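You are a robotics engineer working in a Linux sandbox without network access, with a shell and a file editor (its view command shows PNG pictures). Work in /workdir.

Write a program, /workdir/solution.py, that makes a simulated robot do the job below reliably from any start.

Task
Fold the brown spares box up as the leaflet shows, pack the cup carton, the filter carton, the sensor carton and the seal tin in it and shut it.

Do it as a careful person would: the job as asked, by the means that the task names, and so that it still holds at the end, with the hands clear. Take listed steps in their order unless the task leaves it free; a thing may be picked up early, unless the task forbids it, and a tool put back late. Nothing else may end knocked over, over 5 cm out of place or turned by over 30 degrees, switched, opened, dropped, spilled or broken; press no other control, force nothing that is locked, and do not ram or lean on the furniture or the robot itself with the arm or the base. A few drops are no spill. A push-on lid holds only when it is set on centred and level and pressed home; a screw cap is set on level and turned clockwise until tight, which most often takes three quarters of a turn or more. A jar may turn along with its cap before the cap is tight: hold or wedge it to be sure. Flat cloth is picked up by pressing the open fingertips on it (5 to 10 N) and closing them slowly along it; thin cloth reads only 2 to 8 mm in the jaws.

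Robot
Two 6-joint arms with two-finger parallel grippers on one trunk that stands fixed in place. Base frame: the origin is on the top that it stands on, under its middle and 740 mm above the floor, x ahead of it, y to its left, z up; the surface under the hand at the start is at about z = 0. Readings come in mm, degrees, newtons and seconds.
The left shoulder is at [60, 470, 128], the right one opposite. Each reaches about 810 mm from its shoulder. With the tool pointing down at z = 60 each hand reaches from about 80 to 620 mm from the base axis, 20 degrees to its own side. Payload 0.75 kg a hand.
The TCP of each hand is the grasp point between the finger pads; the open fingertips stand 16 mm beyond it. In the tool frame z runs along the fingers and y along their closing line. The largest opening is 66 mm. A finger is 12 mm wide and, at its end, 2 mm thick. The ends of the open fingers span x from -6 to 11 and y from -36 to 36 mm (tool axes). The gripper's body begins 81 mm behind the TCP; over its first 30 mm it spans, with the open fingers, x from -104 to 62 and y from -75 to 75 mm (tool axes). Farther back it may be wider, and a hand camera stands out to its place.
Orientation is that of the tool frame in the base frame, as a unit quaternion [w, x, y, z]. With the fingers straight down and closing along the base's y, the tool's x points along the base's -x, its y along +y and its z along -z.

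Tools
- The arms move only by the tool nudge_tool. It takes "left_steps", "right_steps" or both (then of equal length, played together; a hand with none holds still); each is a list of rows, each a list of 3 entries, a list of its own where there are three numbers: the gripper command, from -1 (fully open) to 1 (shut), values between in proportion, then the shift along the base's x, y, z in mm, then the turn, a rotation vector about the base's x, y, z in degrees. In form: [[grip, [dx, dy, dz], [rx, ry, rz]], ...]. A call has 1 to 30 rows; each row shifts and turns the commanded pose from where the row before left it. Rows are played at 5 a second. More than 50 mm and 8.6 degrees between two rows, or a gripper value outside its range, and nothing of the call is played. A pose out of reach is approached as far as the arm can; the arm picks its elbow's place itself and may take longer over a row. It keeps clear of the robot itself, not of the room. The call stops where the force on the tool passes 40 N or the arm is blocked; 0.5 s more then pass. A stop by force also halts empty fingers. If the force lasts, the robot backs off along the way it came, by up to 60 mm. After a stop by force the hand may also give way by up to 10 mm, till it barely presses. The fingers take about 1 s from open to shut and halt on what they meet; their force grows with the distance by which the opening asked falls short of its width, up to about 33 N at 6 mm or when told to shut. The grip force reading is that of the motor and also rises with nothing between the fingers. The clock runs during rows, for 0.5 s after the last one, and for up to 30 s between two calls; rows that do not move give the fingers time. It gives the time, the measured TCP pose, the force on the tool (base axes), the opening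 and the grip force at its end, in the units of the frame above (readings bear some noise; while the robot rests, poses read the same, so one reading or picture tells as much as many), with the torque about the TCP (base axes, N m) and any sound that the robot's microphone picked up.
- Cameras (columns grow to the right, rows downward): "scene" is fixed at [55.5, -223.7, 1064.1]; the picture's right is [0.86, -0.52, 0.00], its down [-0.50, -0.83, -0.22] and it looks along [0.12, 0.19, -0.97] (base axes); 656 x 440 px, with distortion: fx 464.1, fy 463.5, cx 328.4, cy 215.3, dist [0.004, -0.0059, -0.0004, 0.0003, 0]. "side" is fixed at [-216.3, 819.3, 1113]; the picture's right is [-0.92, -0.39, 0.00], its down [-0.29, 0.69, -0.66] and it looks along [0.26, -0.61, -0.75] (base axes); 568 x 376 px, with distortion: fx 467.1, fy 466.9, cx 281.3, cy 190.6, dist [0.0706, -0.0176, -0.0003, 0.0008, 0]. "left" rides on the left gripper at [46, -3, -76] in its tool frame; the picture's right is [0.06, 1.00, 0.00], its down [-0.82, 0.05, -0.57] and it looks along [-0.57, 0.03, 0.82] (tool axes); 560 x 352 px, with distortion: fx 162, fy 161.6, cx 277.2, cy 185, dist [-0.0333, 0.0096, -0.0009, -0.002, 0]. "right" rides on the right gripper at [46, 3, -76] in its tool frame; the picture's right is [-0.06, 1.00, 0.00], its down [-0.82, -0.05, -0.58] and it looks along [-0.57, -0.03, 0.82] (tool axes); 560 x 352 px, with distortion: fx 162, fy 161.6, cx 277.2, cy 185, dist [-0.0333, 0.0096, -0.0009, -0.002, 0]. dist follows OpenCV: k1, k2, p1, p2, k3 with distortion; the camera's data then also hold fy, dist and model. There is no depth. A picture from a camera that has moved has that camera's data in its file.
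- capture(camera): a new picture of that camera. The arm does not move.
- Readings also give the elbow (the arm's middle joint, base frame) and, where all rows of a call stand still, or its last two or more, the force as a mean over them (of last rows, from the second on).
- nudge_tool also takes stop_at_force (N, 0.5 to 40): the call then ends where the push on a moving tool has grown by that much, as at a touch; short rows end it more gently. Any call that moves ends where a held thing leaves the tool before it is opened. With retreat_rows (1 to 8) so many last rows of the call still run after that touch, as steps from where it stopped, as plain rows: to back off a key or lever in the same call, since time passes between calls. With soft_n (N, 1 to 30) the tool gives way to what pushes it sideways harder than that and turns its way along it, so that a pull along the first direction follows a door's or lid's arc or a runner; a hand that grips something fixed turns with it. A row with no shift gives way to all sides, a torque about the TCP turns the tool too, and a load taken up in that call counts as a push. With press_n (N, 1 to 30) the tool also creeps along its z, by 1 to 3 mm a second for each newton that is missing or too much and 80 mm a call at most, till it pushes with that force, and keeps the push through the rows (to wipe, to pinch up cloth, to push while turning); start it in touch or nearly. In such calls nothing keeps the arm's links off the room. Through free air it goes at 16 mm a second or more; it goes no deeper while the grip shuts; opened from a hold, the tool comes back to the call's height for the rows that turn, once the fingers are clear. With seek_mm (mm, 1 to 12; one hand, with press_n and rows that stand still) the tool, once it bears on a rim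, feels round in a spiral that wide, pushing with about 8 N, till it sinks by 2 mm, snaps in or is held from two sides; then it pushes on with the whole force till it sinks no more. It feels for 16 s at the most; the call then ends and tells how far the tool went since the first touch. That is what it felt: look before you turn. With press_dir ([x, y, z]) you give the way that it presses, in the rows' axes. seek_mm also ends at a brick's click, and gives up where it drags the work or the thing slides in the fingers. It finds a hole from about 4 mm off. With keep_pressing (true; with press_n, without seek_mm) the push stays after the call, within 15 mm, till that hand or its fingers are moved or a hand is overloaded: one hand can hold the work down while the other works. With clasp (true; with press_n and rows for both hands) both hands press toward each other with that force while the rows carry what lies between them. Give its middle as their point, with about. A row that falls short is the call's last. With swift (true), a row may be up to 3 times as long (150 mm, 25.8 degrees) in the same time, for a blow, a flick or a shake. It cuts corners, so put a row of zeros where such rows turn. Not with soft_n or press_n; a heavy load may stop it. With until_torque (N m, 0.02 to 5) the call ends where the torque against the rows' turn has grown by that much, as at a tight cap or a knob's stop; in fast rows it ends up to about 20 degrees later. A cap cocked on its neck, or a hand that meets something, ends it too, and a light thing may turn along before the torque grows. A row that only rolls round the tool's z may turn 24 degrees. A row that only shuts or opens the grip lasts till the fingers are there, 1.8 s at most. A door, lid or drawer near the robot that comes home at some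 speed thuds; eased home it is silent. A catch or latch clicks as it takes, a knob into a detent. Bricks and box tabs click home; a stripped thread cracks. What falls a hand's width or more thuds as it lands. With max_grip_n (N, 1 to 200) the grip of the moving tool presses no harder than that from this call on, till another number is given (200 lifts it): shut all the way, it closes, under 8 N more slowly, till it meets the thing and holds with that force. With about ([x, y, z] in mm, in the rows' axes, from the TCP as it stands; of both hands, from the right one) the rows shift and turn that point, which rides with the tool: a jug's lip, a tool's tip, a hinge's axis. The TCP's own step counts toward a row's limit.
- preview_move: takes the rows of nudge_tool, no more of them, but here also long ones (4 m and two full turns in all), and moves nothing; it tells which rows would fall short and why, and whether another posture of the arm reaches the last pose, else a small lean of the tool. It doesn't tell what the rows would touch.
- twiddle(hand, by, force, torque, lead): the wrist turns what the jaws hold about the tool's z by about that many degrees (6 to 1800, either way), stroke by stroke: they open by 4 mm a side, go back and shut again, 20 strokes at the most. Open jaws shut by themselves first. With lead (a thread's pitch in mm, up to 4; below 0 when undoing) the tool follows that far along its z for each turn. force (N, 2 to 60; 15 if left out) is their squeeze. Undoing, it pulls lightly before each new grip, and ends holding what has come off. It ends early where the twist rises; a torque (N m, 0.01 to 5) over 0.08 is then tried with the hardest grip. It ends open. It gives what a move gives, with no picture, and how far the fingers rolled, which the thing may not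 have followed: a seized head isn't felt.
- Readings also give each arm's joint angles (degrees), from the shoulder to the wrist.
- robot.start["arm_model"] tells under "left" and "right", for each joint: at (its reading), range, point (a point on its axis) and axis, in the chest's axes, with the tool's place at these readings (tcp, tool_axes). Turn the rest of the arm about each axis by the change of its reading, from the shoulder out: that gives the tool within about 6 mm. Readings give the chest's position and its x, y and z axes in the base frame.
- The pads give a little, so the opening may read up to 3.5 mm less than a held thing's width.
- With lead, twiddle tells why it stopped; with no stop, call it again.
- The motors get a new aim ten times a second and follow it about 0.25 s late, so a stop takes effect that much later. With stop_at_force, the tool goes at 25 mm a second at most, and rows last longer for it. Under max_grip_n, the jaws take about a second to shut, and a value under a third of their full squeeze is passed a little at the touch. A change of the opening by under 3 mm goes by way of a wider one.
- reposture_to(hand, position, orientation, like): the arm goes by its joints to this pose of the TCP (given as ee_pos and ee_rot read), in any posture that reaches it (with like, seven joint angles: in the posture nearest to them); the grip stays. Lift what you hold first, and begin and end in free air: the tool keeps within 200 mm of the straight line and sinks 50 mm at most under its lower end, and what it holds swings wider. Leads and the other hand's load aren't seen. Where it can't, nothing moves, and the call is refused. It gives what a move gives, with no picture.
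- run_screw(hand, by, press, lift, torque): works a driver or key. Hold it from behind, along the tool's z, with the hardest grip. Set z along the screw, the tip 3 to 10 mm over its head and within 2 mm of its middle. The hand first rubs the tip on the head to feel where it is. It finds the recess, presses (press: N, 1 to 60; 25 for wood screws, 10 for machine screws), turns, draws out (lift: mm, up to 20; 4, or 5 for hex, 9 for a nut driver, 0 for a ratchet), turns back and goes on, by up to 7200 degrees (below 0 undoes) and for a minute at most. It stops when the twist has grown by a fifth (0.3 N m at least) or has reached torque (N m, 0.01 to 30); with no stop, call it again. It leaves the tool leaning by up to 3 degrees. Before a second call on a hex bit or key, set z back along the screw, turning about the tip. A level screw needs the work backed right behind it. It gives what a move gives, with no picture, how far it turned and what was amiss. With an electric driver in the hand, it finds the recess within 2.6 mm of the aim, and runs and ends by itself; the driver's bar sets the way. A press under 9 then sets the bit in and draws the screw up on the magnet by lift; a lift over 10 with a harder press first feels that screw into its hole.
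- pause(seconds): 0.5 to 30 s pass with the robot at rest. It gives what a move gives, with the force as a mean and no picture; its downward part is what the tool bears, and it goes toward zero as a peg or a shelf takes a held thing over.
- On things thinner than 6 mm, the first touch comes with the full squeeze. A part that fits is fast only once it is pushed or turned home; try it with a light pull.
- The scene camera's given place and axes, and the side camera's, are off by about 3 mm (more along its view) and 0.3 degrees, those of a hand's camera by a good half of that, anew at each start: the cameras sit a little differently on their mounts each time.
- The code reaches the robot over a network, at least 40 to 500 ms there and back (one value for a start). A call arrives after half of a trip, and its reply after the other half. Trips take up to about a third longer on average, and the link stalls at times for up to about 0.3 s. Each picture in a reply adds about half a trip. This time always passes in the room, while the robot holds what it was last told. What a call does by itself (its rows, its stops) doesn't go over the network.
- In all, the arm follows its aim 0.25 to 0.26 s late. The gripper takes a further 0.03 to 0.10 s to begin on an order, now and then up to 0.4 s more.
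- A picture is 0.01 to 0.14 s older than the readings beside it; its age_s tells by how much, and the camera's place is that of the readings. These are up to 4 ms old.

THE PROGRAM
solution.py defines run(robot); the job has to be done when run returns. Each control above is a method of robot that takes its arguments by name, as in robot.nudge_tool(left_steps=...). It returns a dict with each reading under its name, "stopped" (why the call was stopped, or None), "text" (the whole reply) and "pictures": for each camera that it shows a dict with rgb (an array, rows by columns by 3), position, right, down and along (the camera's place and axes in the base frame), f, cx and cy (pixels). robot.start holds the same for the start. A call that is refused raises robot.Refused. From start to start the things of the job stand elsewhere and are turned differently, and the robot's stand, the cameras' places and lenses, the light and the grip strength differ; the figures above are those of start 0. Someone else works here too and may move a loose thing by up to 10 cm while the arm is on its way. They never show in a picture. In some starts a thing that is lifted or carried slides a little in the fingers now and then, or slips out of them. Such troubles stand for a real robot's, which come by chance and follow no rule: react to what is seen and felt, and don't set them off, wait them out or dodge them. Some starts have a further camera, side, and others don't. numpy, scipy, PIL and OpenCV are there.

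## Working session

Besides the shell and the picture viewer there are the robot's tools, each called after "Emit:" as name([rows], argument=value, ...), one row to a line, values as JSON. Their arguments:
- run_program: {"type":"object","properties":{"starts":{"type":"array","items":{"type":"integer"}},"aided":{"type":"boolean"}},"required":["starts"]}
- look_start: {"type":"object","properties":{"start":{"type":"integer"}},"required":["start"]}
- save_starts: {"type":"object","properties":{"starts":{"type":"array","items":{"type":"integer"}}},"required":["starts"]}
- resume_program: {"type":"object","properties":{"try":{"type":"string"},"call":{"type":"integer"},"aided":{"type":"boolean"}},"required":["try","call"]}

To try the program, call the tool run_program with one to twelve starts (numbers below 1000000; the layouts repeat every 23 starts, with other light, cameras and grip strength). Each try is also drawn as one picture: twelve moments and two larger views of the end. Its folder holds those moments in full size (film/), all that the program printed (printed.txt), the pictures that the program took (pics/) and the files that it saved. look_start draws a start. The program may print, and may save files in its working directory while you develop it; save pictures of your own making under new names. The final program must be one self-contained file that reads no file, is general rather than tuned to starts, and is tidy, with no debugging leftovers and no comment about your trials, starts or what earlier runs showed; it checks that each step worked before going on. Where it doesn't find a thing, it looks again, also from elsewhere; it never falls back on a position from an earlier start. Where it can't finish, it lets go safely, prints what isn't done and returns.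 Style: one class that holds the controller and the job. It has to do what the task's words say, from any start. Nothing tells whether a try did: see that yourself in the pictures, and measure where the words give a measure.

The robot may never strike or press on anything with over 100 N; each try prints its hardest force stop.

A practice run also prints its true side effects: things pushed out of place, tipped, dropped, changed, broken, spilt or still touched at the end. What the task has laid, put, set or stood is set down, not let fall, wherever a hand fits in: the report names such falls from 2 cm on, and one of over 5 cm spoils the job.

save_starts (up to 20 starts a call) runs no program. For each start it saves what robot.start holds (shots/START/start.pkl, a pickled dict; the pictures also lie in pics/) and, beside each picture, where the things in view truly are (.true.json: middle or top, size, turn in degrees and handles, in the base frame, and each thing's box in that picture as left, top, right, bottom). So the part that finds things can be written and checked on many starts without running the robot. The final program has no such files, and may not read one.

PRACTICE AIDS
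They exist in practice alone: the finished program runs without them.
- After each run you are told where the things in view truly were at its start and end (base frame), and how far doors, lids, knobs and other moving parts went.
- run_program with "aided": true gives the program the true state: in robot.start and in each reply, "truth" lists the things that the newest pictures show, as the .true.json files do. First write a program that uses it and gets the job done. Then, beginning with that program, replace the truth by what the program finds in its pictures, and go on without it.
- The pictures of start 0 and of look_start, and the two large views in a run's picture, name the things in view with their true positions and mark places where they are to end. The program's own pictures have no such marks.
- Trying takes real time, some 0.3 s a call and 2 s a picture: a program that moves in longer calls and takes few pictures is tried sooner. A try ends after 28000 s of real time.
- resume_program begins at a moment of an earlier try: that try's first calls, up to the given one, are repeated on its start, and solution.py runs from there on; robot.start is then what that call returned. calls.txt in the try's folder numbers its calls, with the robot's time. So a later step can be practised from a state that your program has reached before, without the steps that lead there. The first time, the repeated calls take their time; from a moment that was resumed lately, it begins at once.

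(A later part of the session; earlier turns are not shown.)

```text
truly, at the end (base frame, mm): brown spares box middle [186.0, -6.0, 2.0], turned 5.0 degrees; brown spares box inside top [185.0, -4.0, 3.0], turned 5.0 degrees; leaflet middle [486.0, 111.0, 133.0], turned -78.0 degrees; brown spares box right back ear middle [249.0, 68.0, 26.0], turned to 89.4 degrees (shut 90.0, open 0.0); brown spares box wall top middle [191.0, -74.0, 50.0], turned to 81.3 degrees (shut 90.0, open 0.0); spares tray middle [111.0, -230.0, 6.0], turned 144.0 degrees; brown spares box front wall middle [192.0, -77.0, 26.0], turned to 89.5 degrees (shut 90.0, open 0.0); brown spares box inner wall middle [191.0, -70.0, 27.0], turned to 97.7 degrees (shut 90.0, open 0.0); brown spares box lid flap middle [191.0, -66.0, 30.0], turned to 87.2 degrees (shut 90.0, open 0.0); brown spares box back wall middle [179.0, 67.0, 26.0], turned to 87.4 degrees (shut 90.0, open 0.0)
truly, parts that move: brown spares box inner wall turns from 90 (shut) to 0 (open) degrees: 0 at the start, 0 to 109.6 on the way, 97.7 at the end; brown spares box wall top turns from 90 (shut) to 0 (open) degrees: -0 at the start, -0.1 to 98.6 on the way, 81.3 at the end; brown spares box front wall turns from 90 (shut) to 0 (open) degrees: -0 at the start, -0.7 to 90.6 on the way, 89.5 at the end; brown spares box right front ear turns from 90 (shut) to 0 (open) degrees: -0 at the start, -17.2 to 136.4 on the way, 89.6 at the end; brown spares box left front ear turns from 90 (shut) to 0 (open) degrees: -0 at the start, -16.6 to 137.5 on the way, 89.6 at the end; brown spares box right side turns from 90 (shut) to 0 (open) degrees: 0 at the start, 0 to 142.3 on the way, 89.5 at the end; brown spares box left side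 turns from 90 (shut) to 0 (open) degrees: 0 at the start, -0.1 to 142.1 on the way, 89.5 at the end; brown spares box back wall turns from 90 (shut) to 0 (open) degrees: -0 at the start, -1.6 to 90.6 on the way, 87.4 at the end

start 165: the program ran to its end; ended at 1076 s after 523 calls; force stops 0; side effects: none; picture: runs/058_start165/film.png
truly, at the start (base frame, mm): brown spares box middle [179.0, 67.0, 2.0], turned 37.0 degrees; cup carton middle [271.0, -327.0, 15.0], turned -83.0 degrees; brown spares box inside top [178.0, 69.0, 3.0], turned 37.0 degrees; filter carton middle [277.0, -414.0, 14.0], turned -92.0 degrees; sensor carton middle [186.0, -332.0, 14.0], turned -90.0 degrees; seal tin middle [190.0, -419.0, 14.0], turned -87.0 degrees; spares tray middle [231.0, -373.0, 6.0], turned -87.0 degrees; brown spares box right lid wing middle [154.0, 285.0, 2.0], turned to 0.0 degrees (shut 90.0, open 0.0); brown spares box right back ear middle [219.0, 216.0, 2.0], turned to 0.0 degrees (shut 90.0, open 0.0)
truly, at the end (base frame, mm): brown spares box middle [187.0, 3.0, 2.0], turned 3.0 degrees; brown spares box inside top [187.0, 5.0, 3.0], turned 3.0 degrees; spares tray middle [230.0, -373.0, 6.0], turned -87.0 degrees; leaflet middle [468.0, 33.0, 133.0], turned -91.0 degrees; brown spares box wall top middle [191.0, -65.0, 50.0], turned to 81.1 degrees (shut 90.0, open 0.0); brown spares box front wall middle [191.0, -69.0, 26.0], turned to 89.5 degrees (shut 90.0, open 0.0); brown spares box back wall middle [183.0, 75.0, 26.0], turned to 87.6 degrees (shut 90.0, open 0.0); brown spares box inner wall middle [190.0, -62.0, 27.0], turned to 98.0 degrees (shut 90.0, open 0.0); brown spares box lid flap middle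 [190.0, -57.0, 24.0], turned to 84.9 degrees (shut 90.0, open 0.0)
truly, parts that move: brown spares box right lid wing turns from 90 (shut) to 0 (open) degrees: 0 at the start, 0 to 167.4 on the way, 99.5 at the end; brown spares box right back ear turns from 90 (shut) to 0 (open) degrees: 0 at the start, -17.5 to 138.3 on the way, 89.6 at the end; brown spares box inner wall turns from 90 (shut) to 0 (open) degrees: -0 at the start, -0 to 108.9 on the way, 98 at the end; brown spares box right side turns from 90 (shut) to 0 (open) degrees: 0 at the start, -0.1 to 142.4 on the way, 89.7 at the end; brown spares box right front ear turns from 90 (shut) to 0 (open) degrees: -0 at the start, -17.6 to 135.6 on the way, 89.7 at the end; brown spares box back wall turns from 90 (shut) to 0 (open) degrees: -0 at the start, -1.1 to 90.6 on the way, 87.6 at the end; brown spares box lid turns from 90 (shut) to 0 (open) degrees: -0 at the start, -0.2 to 94.8 on the way, 94.8 at the end; brown spares box left back ear turns from 90 (shut) to 0 (open) degrees: 0 at the start, -17.7 to 138.6 on the way, 89.6 at the end

start 166: the program ran to its end; ended at 1283 s after 506 calls; force stops 0; side effects: none; picture: runs/058_start166/film.png
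truly, at the start (base frame, mm): brown spares box middle [174.0, -128.0, 2.0], turned 160.0 degrees; cup carton middle [253.0, 334.0, 15.0], turned -86.0 degrees; brown spares box inside top [173.0, -130.0, 3.0], turned 160.0 degrees; filter carton middle [254.0, 247.0, 14.0], turned -95.0 degrees; sensor carton middle [168.0, 334.0, 14.0], turned -93.0 degrees; seal tin middle [167.0, 247.0, 14.0], turned -90.0 degrees; brown spares box inner wall middle [225.0, 13.0, 2.0], turned to 0.0 degrees (shut 90.0, open 0.0); brown spares box wall top middle [216.0, -12.0, 2.0], turned to -0.0 degrees (shut 90.0, open 0.0); brown spares box left front ear middle [320.0, -78.0, 2.0], turned to -0.0 degrees (shut 90.0, open 0.0); brown spares box front wall middle [207.0, -38.0, 2.0], turned to -0.0 degrees (shut 90.0, open 0.0); brown spares box left side middle [287.0, -169.0, 2.0], turned to 0.0 degrees (shut 90.0, open 0.0); brown spares box right front ear middle [94.0, 5.0, 2.0], turned to -0.0 degrees (shut 90.0, open 0.0); brown spares box right side middle [61.0, -87.0, 2.0], turned to 0.0 degrees (shut 90.0, open 0.0); spares tray middle [210.0, 291.0, 6.0], turned -90.0 degrees; brown spares box left back ear middle [255.0, -259.0, 2.0], turned to 0.0 degrees (shut 90.0, open 0.0); brown spares box back wall middle [141.0, -218.0, 2.0], turned to -0.0 degrees (shut 90.0, open 0.0)
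truly, at the end (base frame, mm): spares tray middle [210.0, 291.0, 6.0], turned -90.0 degrees; brown spares box wall top middle [200.0, 67.0, 50.0], turned to 81.1 degrees (shut 90.0, open 0.0); brown spares box back wall middle [189.0, -74.0, 26.0], turned to 87.4 degrees (shut 90.0, open 0.0); brown spares box front wall middle [200.0, 71.0, 26.0], turned to 89.5 degrees (shut 90.0, open 0.0); brown spares box inner wall middle [199.0, 64.0, 27.0], turned to 97.9 degrees (shut 90.0, open 0.0); brown spares box lid flap middle [199.0, 59.0, 31.0], turned to 87.3 degrees (shut 90.0, open 0.0); brown spares box left lid wing middle [284.0, -12.0, 32.0], turned to 97.7 degrees (shut 90.0, open 0.0); brown spares box left side middle [290.0, -8.0, 26.0], turned to 90.8 degrees (shut 90.0, open 0.0)
truly, parts that move: brown spares box inner wall turns from 90 (shut) to 0 (open) degrees: 0 at the start, 0 to 107.8 on the way, 97.9 at the end; brown spares box wall top turns from 90 (shut) to 0 (open) degrees: -0 at the start, -0.1 to 98.6 on the way, 81.1 at the end; brown spares box left front ear turns from 90 (shut) to 0 (open) degrees: -0 at the start, -20.8 to 136.4 on the way, 89.6 at the end; brown spares box front wall turns from 90 (shut) to 0 (open) degrees: -0 at the start, -0.4 to 90.7 on the way, 89.5 at the end; brown spares box left side turns from 90 (shut) to 0 (open) degrees: 0 at the start, -0.1 to 143.5 on the way, 90.8 at the end; brown spares box right front ear turns from 90 (shut) to 0 (open) degrees: -0 at the start, -20.8 to 137.5 on the way, 89.6 at the end; brown spares box right side turns from 90 (shut) to 0 (open) degrees: 0 at the start, -0.1 to 143.9 on the way, 89.5 at the end; brown spares box left back ear turns from 90 (shut) to 0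 (open) degrees: 0 at the start, -20.7 to 138.1 on the way, 89.6 at the end

start 167: the program ran to its end; ended at 1267 s after 557 calls; force stops 0; side effects: none; picture: runs/058_start167/film.png
truly, at the start (base frame, mm): brown spares box middle [151.0, 105.0, 2.0], turned 0.0 degrees; cup carton middle [161.0, -297.0, 15.0], turned -155.0 degrees; brown spares box inside top [151.0, 107.0, 3.0], turned 0.0 degrees; filter carton middle [80.0, -329.0, 14.0], turned -164.0 degrees; sensor carton middle [130.0, -218.0, 14.0], turned -162.0 degrees; seal tin middle [48.0, -248.0, 14.0], turned -159.0 degrees; brown spares box right lid wing middle [261.0, 294.0, 2.0], turned to 0.0 degrees (shut 90.0, open 0.0); brown spares box lid flap middle [151.0, 377.0, 2.0], turned to 0.0 degrees (shut 90.0, open 0.0); leaflet middle [473.0, 155.0, 133.0], turned -84.0 degrees; brown spares box right back ear middle [271.0, 200.0, 2.0], turned to 0.0 degrees (shut 90.0, open 0.0); brown spares box lid middle [151.0, 291.0, 2.0], turned to 0.0 degrees (shut 90.0, open 0.0); spares tray middle [105.0, -272.0, 6.0], turned -159.0 degrees; brown spares box back wall middle [151.0, 201.0, 2.0], turned to -0.0 degrees (shut 90.0, open 0.0); brown spares box right side middle [272.0, 105.0, 2.0], turned to 0.0 degrees (shut 90.0, open 0.0); brown spares box left lid wing middle [41.0, 294.0, 2.0], turned to 0.0 degrees (shut 90.0, open 0.0)
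truly, at the end (base frame, mm): brown spares box middle [176.0, -19.0, 2.0], turned 2.0 degrees; brown spares box inside top [176.0, -17.0, 3.0], turned 2.0 degrees; leaflet middle [473.0, 155.0, 133.0], turned -84.0 degrees; brown spares box wall top middle [179.0, -87.0, 50.0], turned to 81.1 degrees (shut 90.0, open 0.0); spares tray middle [103.0, -270.0, 6.0], turned -158.0 degrees; brown spares box front wall middle [179.0, -90.0, 26.0], turned to 89.5 degrees (shut 90.0, open 0.0); brown spares box inner wall middle [179.0, -83.0, 27.0], turned to 97.9 degrees (shut 90.0, open 0.0); brown spares box lid flap middle [178.0, -79.0, 31.0], turned to 87.3 degrees (shut 90.0, open 0.0); brown spares box right side middle [272.0, -15.0, 26.0], turned to 89.7 degrees (shut 90.0, open 0.0)
truly, parts that move: brown spares box right lid wing turns from 90 (shut) to 0 (open) degrees: 0 at the start, 0 to 164.4 on the way, 95.5 at the end; brown spares box lid flap turns from 90 (shut) to 0 (open) degrees: 0 at the start, -21.3 to 137.8 on the way, 87.3 at the end; brown spares box right back ear turns from 90 (shut) to 0 (open) degrees: 0 at the start, -18.5 to 137.3 on the way, 89.3 at the end; brown spares box lid turns from 90 (shut) to 0 (open) degrees: 0 at the start, -0.1 to 92.7 on the way, 92.3 at the end; brown spares box back wall turns from 90 (shut) to 0 (open) degrees: -0 at the start, -1.1 to 91.1 on the way, 87.4 at the end; brown spares box right side turns from 90 (shut) to 0 (open) degrees: 0 at the start, -0.1 to 142.7 on the way, 89.7 at the end; brown spares box left lid wing turns from 90 (shut) to 0 (open) degrees: 0 at the start, 0 to 169.3 on the way, 97.5 at the end; brown spares box left back ear turns from 90 (shut) to 0 (open) degrees: 0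 at the start, -20.9 to 138.5 on the way, 89.3 at the end

start 168: the program ran to its end; ended at 1172 s after 566 calls; force stops 0; side effects: none; picture: runs/058_start168/film.png
truly, at the start (base frame, mm): brown spares box middle [187.0, -119.0, 2.0], turned -151.0 degrees; cup carton middle [55.0, 317.0, 15.0], turned -24.0 degrees; brown spares box inside top [187.0, -121.0, 3.0], turned -151.0 degrees; filter carton middle [133.0, 277.0, 14.0], turned -33.0 degrees; sensor carton middle [15.0, 242.0, 14.0], turned -31.0 degrees; seal tin middle [91.0, 200.0, 14.0], turned -28.0 degrees; brown spares box left front ear middle [245.0, 24.0, 2.0], turned to -0.0 degrees (shut 90.0, open 0.0); brown spares box left side middle [292.0, -61.0, 2.0], turned to 0.0 degrees (shut 90.0, open 0.0); brown spares box front wall middle [140.0, -35.0, 2.0], turned to -0.0 degrees (shut 90.0, open 0.0); brown spares box left back ear middle [338.0, -144.0, 2.0], turned to 0.0 degrees (shut 90.0, open 0.0); brown spares box wall top middle [127.0, -11.0, 2.0], turned to -0.0 degrees (shut 90.0, open 0.0); brown spares box inner wall middle [114.0, 12.0, 2.0], turned to -0.0 degrees (shut 90.0, open 0.0); brown spares box back wall middle [233.0, -203.0, 2.0], turned to -0.0 degrees (shut 90.0, open 0.0); brown spares box left lid wing middle [374.0, -232.0, 2.0], turned to 0.0 degrees (shut 90.0, open 0.0); brown spares box right front ear middle [34.0, -92.0, 2.0], turned to -0.0 degrees (shut 90.0, open 0.0); brown spares box right side middle [81.0, -178.0, 2.0], turned to 0.0 degrees (shut 90.0, open 0.0)
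truly, at the end (base frame, mm): brown spares box inside top [194.0, 8.0, 3.0], turned 177.0 degrees; brown spares box wall top middle [199.0, 78.0, 50.0], turned to 79.9 degrees (shut 90.0, open 0.0); brown spares box front wall middle [199.0, 81.0, 26.0], turned to 89.5 degrees (shut 90.0, open 0.0); brown spares box inner wall middle [198.0, 74.0, 27.0], turned to 99.1 degrees (shut 90.0, open 0.0); brown spares box back wall middle [190.0, -63.0, 26.0], turned to 87.5 degrees (shut 90.0, open 0.0); brown spares box lid flap middle [198.0, 70.0, 26.0], turned to 85.5 degrees (shut 90.0, open 0.0); spares tray middle [74.0, 259.0, 6.0], turned -28.0 degrees; brown spares box left lid wing middle [285.0, 0.0, 29.0], turned to 94.7 degrees (shut 90.0, open 0.0)
truly, parts that move: brown spares box left front ear turns from 90 (shut) to 0 (open) degrees: -0 at the start, -17.1 to 138.4 on the way, 89.6 at the end; brown spares box left side turns from 90 (shut) to 0 (open) degrees: 0 at the start, -0.1 to 142.2 on the way, 90.3 at the end; brown spares box front wall turns from 90 (shut) to 0 (open) degrees: -0 at the start, -0.8 to 90.8 on the way, 89.5 at the end; brown spares box left back ear turns from 90 (shut) to 0 (open) degrees: 0 at the start, -17.1 to 137.7 on the way, 89.4 at the end; brown spares box wall top turns from 90 (shut) to 0 (open) degrees: -0 at the start, -0.3 to 98.4 on the way, 79.9 at the end; brown spares box inner wall turns from 90 (shut) to 0 (open) degrees: -0 at the start, -0.2 to 109.2 on the way, 99.1 at the end; brown spares box back wall turns from 90 (shut) to 0 (open) degrees: -0 at the start, -1.1 to 90.6 on the way, 87.5 at the end; brown spares box left lid wing turns from 90 (shut) to 0 (open) degrees: 0 at the start, 0 to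 162.8 on the way, 94.7 at the end

start 169: the program ran to its end; ended at 1153 s after 561 calls; force stops 0; side effects: none; picture: runs/058_start169/film.png
truly, at the start (base frame, mm): brown spares box middle [224.0, 93.0, 2.0], turned -9.0 degrees; cup carton middle [165.0, -276.0, 15.0], turned 93.0 degrees; brown spares box inside top [225.0, 95.0, 3.0], turned -9.0 degrees; filter carton middle [165.0, -189.0, 14.0], turned 84.0 degrees; sensor carton middle [250.0, -276.0, 14.0], turned 86.0 degrees; seal tin middle [252.0, -189.0, 14.0], turned 89.0 degrees; brown spares box lid flap middle [267.0, 362.0, 2.0], turned to 0.0 degrees (shut 90.0, open 0.0); brown spares box right lid wing middle [363.0, 263.0, 2.0], turned to 0.0 degrees (shut 90.0, open 0.0); brown spares box lid middle [254.0, 277.0, 2.0], turned to 0.0 degrees (shut 90.0, open 0.0); spares tray middle [208.0, -233.0, 6.0], turned 89.0 degrees; brown spares box left lid wing middle [145.0, 298.0, 2.0], turned to 0.0 degrees (shut 90.0, open 0.0); brown spares box right back ear middle [358.0, 168.0, 2.0], turned to 0.0 degrees (shut 90.0, open 0.0); brown spares box back wall middle [239.0, 188.0, 2.0], turned to -0.0 degrees (shut 90.0, open 0.0); brown spares box inner wall middle [201.0, -55.0, 2.0], turned to 0.0 degrees (shut 90.0, open 0.0); brown spares box right front ear middle [328.0, -22.0, 2.0], turned to -0.0 degrees (shut 90.0, open 0.0); brown spares box wall top middle [205.0, -28.0, 2.0], turned to -0.0 degrees (shut 90.0, open 0.0)
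truly, at the end (base frame, mm): spares tray middle [213.0, -232.0, 6.0], turned 90.0 degrees; leaflet middle [488.0, 87.0, 133.0], turned -91.0 degrees; brown spares box wall top middle [173.0, -66.0, 50.0], turned to 83.3 degrees (shut 90.0, open 0.0); brown spares box front wall middle [173.0, -69.0, 26.0], turned to 89.4 degrees (shut 90.0, open 0.0); brown spares box inner wall middle [173.0, -62.0, 27.0], turned to 95.8 degrees (shut 90.0, open 0.0); brown spares box lid flap middle [172.0, -57.0, 30.0], turned to 87.1 degrees (shut 90.0, open 0.0)
truly, parts that move: brown spares box lid flap turns from 90 (shut) to 0 (open) degrees: 0 at the start, -13.1 to 136.2 on the way, 87.1 at the end; brown spares box right lid wing turns from 90 (shut) to 0 (open) degrees: 0 at the start, 0 to 166.8 on the way, 98.8 at the end; brown spares box lid turns from 90 (shut) to 0 (open) degrees: 0 at the start, -0.2 to 92.7 on the way, 92.5 at the end; brown spares box left lid wing turns from 90 (shut) to 0 (open) degrees: 0 at the start, -0.1 to 167.3 on the way, 99.4 at the end; brown spares box right back ear turns from 90 (shut) to 0 (open) degrees: 0 at the start, -15.6 to 138.1 on the way, 89.3 at the end; brown spares box back wall turns from 90 (shut) to 0 (open) degrees: -0 at the start, -2.8 to 90.6 on the way, 87.4 at the end; brown spares box inner wall turns from 90 (shut) to 0 (open) degrees: 0 at the start, -0.7 to 109.3 on the way, 95.8 at the end; brown spares box right front ear turns from 90 (shut) to 0 (open) degrees: -0 at the start, -15.7 to 137.6 on the way, 89.6 at the end

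start 170: the program ran to its end; ended at 1071 s after 533 calls; force stops 0; side effects: none; picture: runs/058_start170/film.png
truly, at the start (base frame, mm): brown spares box middle [186.0, 85.0, 2.0], turned 11.0 degrees; cup carton middle [195.0, -299.0, 15.0], turned 110.0 degrees; brown spares box inside top [186.0, 87.0, 3.0], turned 11.0 degrees; filter carton middle [170.0, -216.0, 14.0], turned 101.0 degrees; sensor carton middle [276.0, -276.0, 14.0], turned 103.0 degrees; seal tin middle [253.0, -192.0, 14.0], turned 106.0 degrees; brown spares box right front ear middle [323.0, 13.0, 2.0], turned to -0.0 degrees (shut 90.0, open 0.0); brown spares box front wall middle [205.0, -9.0, 2.0], turned to -0.0 degrees (shut 90.0, open 0.0); brown spares box wall top middle [210.0, -36.0, 2.0], turned to -0.0 degrees (shut 90.0, open 0.0); brown spares box right side middle [305.0, 108.0, 2.0], turned to 0.0 degrees (shut 90.0, open 0.0); brown spares box inner wall middle [215.0, -62.0, 2.0], turned to 0.0 degrees (shut 90.0, open 0.0); leaflet middle [470.0, 125.0, 133.0], turned -74.0 degrees; brown spares box right back ear middle [286.0, 202.0, 2.0], turned to 0.0 degrees (shut 90.0, open 0.0); brown spares box back wall middle [168.0, 179.0, 2.0], turned to -0.0 degrees (shut 90.0, open 0.0); brown spares box left front ear middle [87.0, -34.0, 2.0], turned to -0.0 degrees (shut 90.0, open 0.0); brown spares box left side middle [68.0, 62.0, 2.0], turned to 0.0 degrees (shut 90.0, open 0.0)
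truly, at the end (base frame, mm): brown spares box middle [193.0, -9.0, 2.0], turned 4.0 degrees; brown spares box inside top [193.0, -8.0, 3.0], turned 4.0 degrees; leaflet middle [470.0, 125.0, 133.0], turned -74.0 degrees; spares tray middle [224.0, -246.0, 6.0], turned 106.0 degrees; brown spares box wall top middle [198.0, -78.0, 50.0], turned to 80.8 degrees (shut 90.0, open 0.0); brown spares box right back ear middle [258.0, 64.0, 26.0], turned to 89.4 degrees (shut 90.0, open 0.0); brown spares box front wall middle [198.0, -81.0, 26.0], turned to 89.5 degrees (shut 90.0, open 0.0); brown spares box inner wall middle [198.0, -74.0, 27.0], turned to 98.2 degrees (shut 90.0, open 0.0); brown spares box lid flap middle [197.0, -69.0, 28.0], turned to 86.3 degrees (shut 90.0, open 0.0); brown spares box back wall middle [188.0, 63.0, 26.0], turned to 87.4 degrees (shut 90.0, open 0.0)
truly, parts that move: brown spares box right front ear turns from 90 (shut) to 0 (open) degrees: -0 at the start, -14.4 to 136.3 on the way, 89.6 at the end; brown spares box front wall turns from 90 (shut) to 0 (open) degrees: -0 at the start, -0 to 90.7 on the way, 89.5 at the end; brown spares box wall top turns from 90 (shut) to 0 (open) degrees: -0 at the start, -0.2 to 98.6 on the way, 80.8 at the end; brown spares box right side turns from 90 (shut) to 0 (open) degrees: 0 at the start, 0 to 141.5 on the way, 89.6 at the end; brown spares box inner wall turns from 90 (shut) to 0 (open) degrees: 0 at the start, 0 to 109 on the way, 98.2 at the end; brown spares box right back ear turns from 90 (shut) to 0 (open) degrees: 0 at the start, -14.4 to 138.1 on the way, 89.4 at the end; brown spares box back wall turns from 90 (shut) to 0 (open) degrees: -0 at the start, -1.1 to 90.5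 on the way, 87.4 at the end; brown spares box left front ear turns from 90 (shut) to 0 (open) degrees: -0 at the start, -27.4 to 137.2 on the way, 89.6 at the end

start 171: the program ran to its end; ended at 1076 s after 488 calls; force stops 0; side effects: none; picture: runs/058_start171/film.png
truly, at the start (base frame, mm): brown spares box middle [216.0, 93.0, 2.0], turned 1.0 degrees; cup carton middle [227.0, -287.0, 15.0], turned 140.0 degrees; brown spares box inside top [216.0, 95.0, 3.0], turned 1.0 degrees; filter carton middle [164.0, -227.0, 14.0], turned 131.0 degrees; sensor carton middle [286.0, -226.0, 14.0], turned 133.0 degrees; seal tin middle [224.0, -165.0, 14.0], turned 136.0 degrees; brown spares box right lid wing middle [322.0, 285.0, 2.0], turned to 0.0 degrees (shut 90.0, open 0.0); brown spares box lid flap middle [210.0, 365.0, 2.0], turned to 0.0 degrees (shut 90.0, open 0.0); brown spares box lid middle [212.0, 279.0, 2.0], turned to 0.0 degrees (shut 90.0, open 0.0); spares tray middle [226.0, -226.0, 6.0], turned 136.0 degrees; brown spares box right back ear middle [334.0, 191.0, 2.0], turned to 0.0 degrees (shut 90.0, open 0.0); brown spares box back wall middle [214.0, 189.0, 2.0], turned to -0.0 degrees (shut 90.0, open 0.0); leaflet middle [492.0, 107.0, 133.0], turned -85.0 degrees; brown spares box left lid wing middle [101.0, 280.0, 2.0], turned to 0.0 degrees (shut 90.0, open 0.0); brown spares box inner wall middle [219.0, -57.0, 2.0], turned to 0.0 degrees (shut 90.0, open 0.0); brown spares box right side middle [336.0, 96.0, 2.0], turned to 0.0 degrees (shut 90.0, open 0.0)
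truly, at the end (base frame, mm): brown spares box middle [187.0, -6.0, 2.0], turned 3.0 degrees; brown spares box inside top [187.0, -4.0, 3.0], turned 3.0 degrees; leaflet middle [492.0, 107.0, 133.0], turned -85.0 degrees; spares tray middle [226.0, -226.0, 6.0], turned 136.0 degrees; brown spares box right back ear middle [253.0, 66.0, 26.0], turned to 89.4 degrees (shut 90.0, open 0.0); brown spares box wall top middle [190.0, -74.0, 50.0], turned to 82.5 degrees (shut 90.0, open 0.0); brown spares box front wall middle [190.0, -77.0, 26.0], turned to 89.4 degrees (shut 90.0, open 0.0); brown spares box inner wall middle [190.0, -70.0, 27.0], turned to 96.6 degrees (shut 90.0, open 0.0); brown spares box lid flap middle [190.0, -66.0, 25.0], turned to 85.2 degrees (shut 90.0, open 0.0); brown spares box back wall middle [184.0, 67.0, 26.0], turned to 87.5 degrees (shut 90.0, open 0.0)
truly, parts that move: brown spares box right lid wing turns from 90 (shut) to 0 (open) degrees: 0 at the start, -0.2 to 168.4 on the way, 100.6 at the end; brown spares box lid flap turns from 90 (shut) to 0 (open) degrees: 0 at the start, -22.9 to 121.7 on the way, 85.2 at the end; brown spares box lid turns from 90 (shut) to 0 (open) degrees: 0 at the start, -0.2 to 94.5 on the way, 94.5 at the end; brown spares box right back ear turns from 90 (shut) to 0 (open) degrees: 0 at the start, -18.6 to 138.1 on the way, 89.4 at the end; brown spares box back wall turns from 90 (shut) to 0 (open) degrees: -0 at the start, -1.1 to 90.5 on the way, 87.5 at the end; brown spares box left lid wing turns from 90 (shut) to 0 (open) degrees: 0 at the start, 0 to 165.3 on the way, 96.2 at the end; brown spares box inner wall turns from 90 (shut) to 0 (open) degrees: 0 at the start, 0 to 108.3 on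 the way, 96.6 at the end; brown spares box right side turns from 90 (shut) to 0 (open) degrees: 0 at the start, 0 to 142.8 on the way, 89.7 at the end

start 172: the program ran to its end; ended at 1237 s after 620 calls; force stops 2, the hardest at 46 N; side effects: none; picture: runs/058_start172/film.png
truly, at the start (base frame, mm): brown spares box middle [196.0, 145.0, 2.0], turned -2.0 degrees; cup carton middle [72.0, -310.0, 15.0], turned 122.0 degrees; brown spares box inside top [196.0, 146.0, 3.0], turned -2.0 degrees; filter carton middle [29.0, -234.0, 14.0], turned 113.0 degrees; sensor carton middle [146.0, -270.0, 14.0], turned 115.0 degrees; seal tin middle [106.0, -193.0, 14.0], turned 118.0 degrees; brown spares box right lid wing middle [312.0, 331.0, 2.0], turned to 0.0 degrees (shut 90.0, open 0.0); brown spares box lid flap middle [204.0, 417.0, 2.0], turned to 0.0 degrees (shut 90.0, open 0.0); brown spares box lid middle [201.0, 331.0, 2.0], turned to 0.0 degrees (shut 90.0, open 0.0); brown spares box right back ear middle [319.0, 236.0, 2.0], turned to 0.0 degrees (shut 90.0, open 0.0); brown spares box back wall middle [199.0, 240.0, 2.0], turned to -0.0 degrees (shut 90.0, open 0.0); leaflet middle [469.0, 114.0, 133.0], turned -85.0 degrees; brown spares box left lid wing middle [91.0, 337.0, 2.0], turned to 0.0 degrees (shut 90.0, open 0.0); brown spares box right side middle [316.0, 141.0, 2.0], turned to 0.0 degrees (shut 90.0, open 0.0); spares tray middle [89.0, -252.0, 6.0], turned 118.0 degrees; brown spares box left back ear middle [78.0, 243.0, 2.0], turned to 0.0 degrees (shut 90.0, open 0.0)
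truly, at the end (base frame, mm): brown spares box middle [193.0, 6.0, 2.0], turned 3.0 degrees; leaflet middle [469.0, 114.0, 133.0], turned -85.0 degrees; spares tray middle [97.0, -250.0, 6.0], turned 119.0 degrees; brown spares box wall top middle [197.0, -62.0, 50.0], turned to 83.8 degrees (shut 90.0, open 0.0); brown spares box back wall middle [190.0, 79.0, 26.0], turned to 87.4 degrees (shut 90.0, open 0.0); brown spares box front wall middle [197.0, -66.0, 26.0], turned to 89.4 degrees (shut 90.0, open 0.0); brown spares box right lid wing middle [284.0, 14.0, 32.0], turned to 93.2 degrees (shut 90.0, open 0.0); brown spares box inner wall middle [196.0, -59.0, 27.0], turned to 95.2 degrees (shut 90.0, open 0.0); brown spares box lid flap middle [196.0, -54.0, 31.0], turned to 87.3 degrees (shut 90.0, open 0.0); brown spares box right side middle [290.0, 11.0, 26.0], turned to 89.7 degrees (shut 90.0, open 0.0)
truly, parts that move: brown spares box right lid wing turns from 90 (shut) to 0 (open) degrees: 0 at the start, 0 to 170.4 on the way, 93.2 at the end; brown spares box lid flap turns from 90 (shut) to 0 (open) degrees: 0 at the start, -19 to 142.5 on the way, 87.3 at the end; brown spares box lid turns from 90 (shut) to 0 (open) degrees: 0 at the start, -0.2 to 92.8 on the way, 92.3 at the end; brown spares box right back ear turns from 90 (shut) to 0 (open) degrees: 0 at the start, -19.8 to 136.5 on the way, 88.9 at the end; brown spares box back wall turns from 90 (shut) to 0 (open) degrees: -0 at the start, -1.2 to 91.3 on the way, 87.4 at the end; brown spares box left lid wing turns from 90 (shut) to 0 (open) degrees: 0 at the start, 0 to 172 on the way, 99.8 at the end; brown spares box right side turns from 90 (shut) to 0 (open) degrees: 0 at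 the start, -0.2 to 143.2 on the way, 89.7 at the end; brown spares box left back ear turns from 90 (shut) to 0 (open) degrees: 0 at the start, -16.6 to 138 on the way, 89.3 at the end
```

```bash
cd /workdir && for d in runs/058_*; do echo == ${d: -3} $(grep "TROUBLE\|CRASH\|STOP.*force\|DROP\|Stopped" $d/out.txt | cut -c1-140 | tr '\n' ';'); done
```

```text
== 161
== 162 [320] TROUBLE the left hand has no room for its work;
== 163 [18] TROUBLE the right hand's pictures do not suit the blank;[38] TROUBLE the right hand's pictures do not suit the blank;
== 164
== 165
== 166
== 167 [408] TROUBLE stopped in row 11 (right hand): the held thing left the tool; the commanded pose is now the measured one;[423] TROUBLE the right hand does not hold the cup carton;
== 168 [327] TROUBLE stopped in row 1 (right hand): the held thing left the tool; the commanded pose is now the measured one;[378] TROUBLE stopped in row 1 (right hand): the held thing left the tool; the commanded pose is now the measured one;
== 169 [487] TROUBLE a pose was out of reach;
== 170
== 171
== 172 [34] STOP stopped in row 3 (left hand): the force on the tool passed its limit at 46 N (the readings are from after the [('bring_box', 5), ;[34] TROUBLE stopped in row 3 (left hand): the force on the tool passed its limit at 46 N (the readings are from after the stop); the comman;[500] STOP stopped in row 27 (left hand): the force on the tool passed its limit at 40 N (the readings are from after the [('shut', 23), ('m;[500] TROUBLE stopped in row 27 (left hand): the force on the tool passed its limit at 40 N (the readings are from after the stop); the comm;[549] TROUBLE the lid is not shut;
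```

```bash
cd /workdir && cat show.py | head -40; for s in 163 172; do echo ==== $s; grep -n "TROUBLE" runs/058_start$s/out.txt | cut -c1-200; done; sed -n 1,60p runs/058_start163/out.txt | cut -c1-200
```

```text
"""python3 show.py RUN FIRST LAST [finger] : calls of a run"""
import sys; from dev import *
d=rundir(sys.argv[1]); L=readlog(d); f=first_of(d); a,b=int(sys.argv[2]),int(sys.argv[3]); fin=int(sys.argv[4]) if len(sys.argv)>4 else 0
told={}
for c in range(max(a-1,f+1),min(b+1,f+len(L))):
    e=L[c-f]
    if e[0]=='capture' or e[3] is None: continue
    j=job_at(e); t=truth_of(e[2],j.mirrored); bx=t.pop('box',None)
    ch=' '.join(f'{short(k)}={v:.0f}' for k,v in t.items() if abs(v-told.get(k,0))>1.4); told.update({k:v for k,v in t.items() if abs(v-told.get(k,0))>1.4})
    if c<a: continue
    o,Y=j.box_pose(); line=f"{c} {'.'.join(f'{n}{l}' for n,l in e[4] if n not in ('move','attempt'))[-34:]} "
    for h in HANDS:
        if j.real(h)+'_steps' in e[1] or e[0]=='pause' and 0:
            p,R=j.tool(h,j.goal[h]); g=Y.T@(p+R@(TIP+[0,fin*j.width[h]/2,0])-o)
            line+=f"{h[0]} {j.fingertip(h,fin)} err{(j.fingertip(h,fin)-g).round().astype(int)} F{(Y.T@j.force[h]).round().astype(int)} w{j.width[h]} "
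    print(' '.join((line+(f'box{np.round(bx[:4]).astype(int)} ' if bx else '')+ch+(' STOP' if e[2].get('stopped') else '')+(' CLICK' if 'click' in e[2]['text'] else '')+(' THUD' if 'thud' in e[2]['text'] else '')).split()).replace('[ ','[').replace(' ]',']'))
==== 163
9:[18] TROUBLE the right hand's pictures do not suit the blank
24:[38] TROUBLE the right hand's pictures do not suit the blank
==== 172
14:[34] TROUBLE stopped in row 3 (left hand): the force on the tool passed its limit at 46 N (the readings are from after the stop); the commanded pose is now the measured one
153:[500] TROUBLE stopped in row 27 (left hand): the force on the tool passed its limit at 40 N (the readings are from after the stop); the commanded pose is now the measured one
174:[549] TROUBLE the lid is not shut
[0] leaflet 0.73 -95.0 168.5 85
[6] leaflet 0.73 -96.15962360282433 160.34236169368793 85
[6]   look for cup carton scene 0.9 254 -362 (56.0, 38.0, 22.0)
[6]   look for filter carton scene 0.92 273 -277 (54.0, 34.0, 20.0)
[6]   look for sensor carton scene 0.88 170 -344 (52.0, 32.0, 20.0)
[6]   look for seal tin scene 0.88 188 -259 (42.0, 42.0, 19.0)
[6] STEP 0 calibrate left t 7 box [173.8 138.8 -35.5]
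[18]   look moved 1 cpu 0.2 dbox [-5.7  4.5 -0.6] 
[18] TROUBLE the right hand's pictures do not suit the blank
[24]   look moved 1 cpu 0.2 dbox [-6.1  5.  -0.6] 
[26]   look for cup carton scene 0.9 253 -360 (56.0, 38.0, 22.0)
[26]   look for cup carton scene 0.62 256 -357 (56.0, 22.0, 38.0)
[26]   look for cup carton scene 0.68 260 -344 (38.0, 22.0, 56.0)
[26]   look for filter carton scene 0.92 272 -276 (54.0, 34.0, 20.0)
[26]   look for filter carton scene 0.61 274 -273 (54.0, 20.0, 34.0)
[26]   look for filter carton scene 0.67 278 -257 (34.0, 20.0, 54.0)
[26]   look for sensor carton scene 0.88 169 -343 (52.0, 32.0, 20.0)
[26]   look for sensor carton scene 0.62 172 -340 (52.0, 20.0, 32.0)
[26]   look for sensor carton scene 0.66 176 -324 (32.0, 20.0, 52.0)
[26]   look for seal tin scene 0.88 187 -257 (42.0, 42.0, 19.0)
[26]   look for seal tin scene 0.68 194 -251 (42.0, 19.0, 42.0)
[26]   look for seal tin scene 0.68 194 -251 (42.0, 19.0, 42.0)
[38]   look moved 0 cpu 0.2 dbox [-6.4  5.3 -0.6] 
[38] TROUBLE the right hand's pictures do not suit the blank
[44]   look moved 0 cpu 0.2 dbox [-6.7  5.5 -0.6] 
[46]   look for cup carton scene 0.9 253 -360 (56.0, 38.0, 22.0)
[46]   look for cup carton scene 0.62 255 -356 (56.0, 22.0, 38.0)
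[46]   look for cup carton scene 0.68 259 -343 (38.0, 22.0, 56.0)
[46]   look for filter carton scene 0.92 272 -275 (54.0, 34.0, 20.0)
[46]   look for filter carton scene 0.63 281 -273 (54.0, 20.0, 34.0)
[46]   look for filter carton scene 0.67 277 -257 (34.0, 20.0, 54.0)
[46]   look for sensor carton scene 0.88 169 -342 (52.0, 32.0, 20.0)
[46]   look for sensor carton scene 0.62 172 -339 (52.0, 20.0, 32.0)
[46]   look for sensor carton scene 0.66 175 -324 (32.0, 20.0, 52.0)
[46]   look for seal tin scene 0.88 186 -257 (42.0, 42.0, 19.0)
[46]   look for seal tin scene 0.67 194 -250 (42.0, 19.0, 42.0)
[46]   look for seal tin scene 0.67 194 -250 (42.0, 19.0, 42.0)
[58]   look moved 0 cpu 0.2 dbox [-6.9  5.7 -0.6] 
[58] STEP 1 calibrate right t 76 box [173.7 135.5 -35.4]
[70]   look moved 0 cpu 0.2 dbox [-5.4  0.8 -0.4] 
[70] STEP 2 fold_side + t 99 box [174.1 136.6 -35.4]
[70] slide 19.0 [array([ 60. , 220. ,   4.5]), array([  40. , -150. ,    4.5])]
[88]   look r [ 7.2 -0.   1.6] moved 5 cpu 0.2 dbox [-5.5  2.1  0.3] 
[88] choose left 14.0 (1,) [  0. -60.]
[96]   look l [-0.9  2.  -1.3] moved 0 cpu 0.2 dbox [-5.7  2.5  0.2] 
[98]   peck [93.1 96.5  3.3] 4.0 66.1
[100]   peck [100.6  96.6   3.1] 3.3 53.2
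[102]   peck [97.6 96.7  0.6] 3.3 57.1
[110]   look l [ 0.7  1.8 -2.6] moved 2 cpu 0.5 dbox [-5.5  1.8  0.4] 
[110] choose left 19.0 (1, 45.0) None
[114]   look l [0.9 0.7 0.3] moved 0 cpu 0.2 dbox [-4.8  1.7  0.4] 
[125]   look l [ 1.7 -0.8  0.8] moved 2 cpu 0.4 dbox [-5.2  2.2 -0. ] 
[125]   done s+ 84/83
[125] STEP 3 fold_side - t 213 box [202.8  94.2  -0. ]
[125] choose left 14.0 (1,) None
[129]   look l [-1.6 -0.1 -0.5] moved 0 cpu 0.2 dbox [-4.9  2.4 -0.1] 
[131]   peck [-94.5  96.6   3. ] 4.0 65.7
[133]   peck [-98.4  95.9   3.1] 3.0 55.9
[135]   peck [-100.2   97.3    0.3] 3.0 52.6
[143]   look l [ 1.3 -0.1  0.8] moved 1 cpu 0.4 dbox [-5.1  2.6 -0.2] 
```

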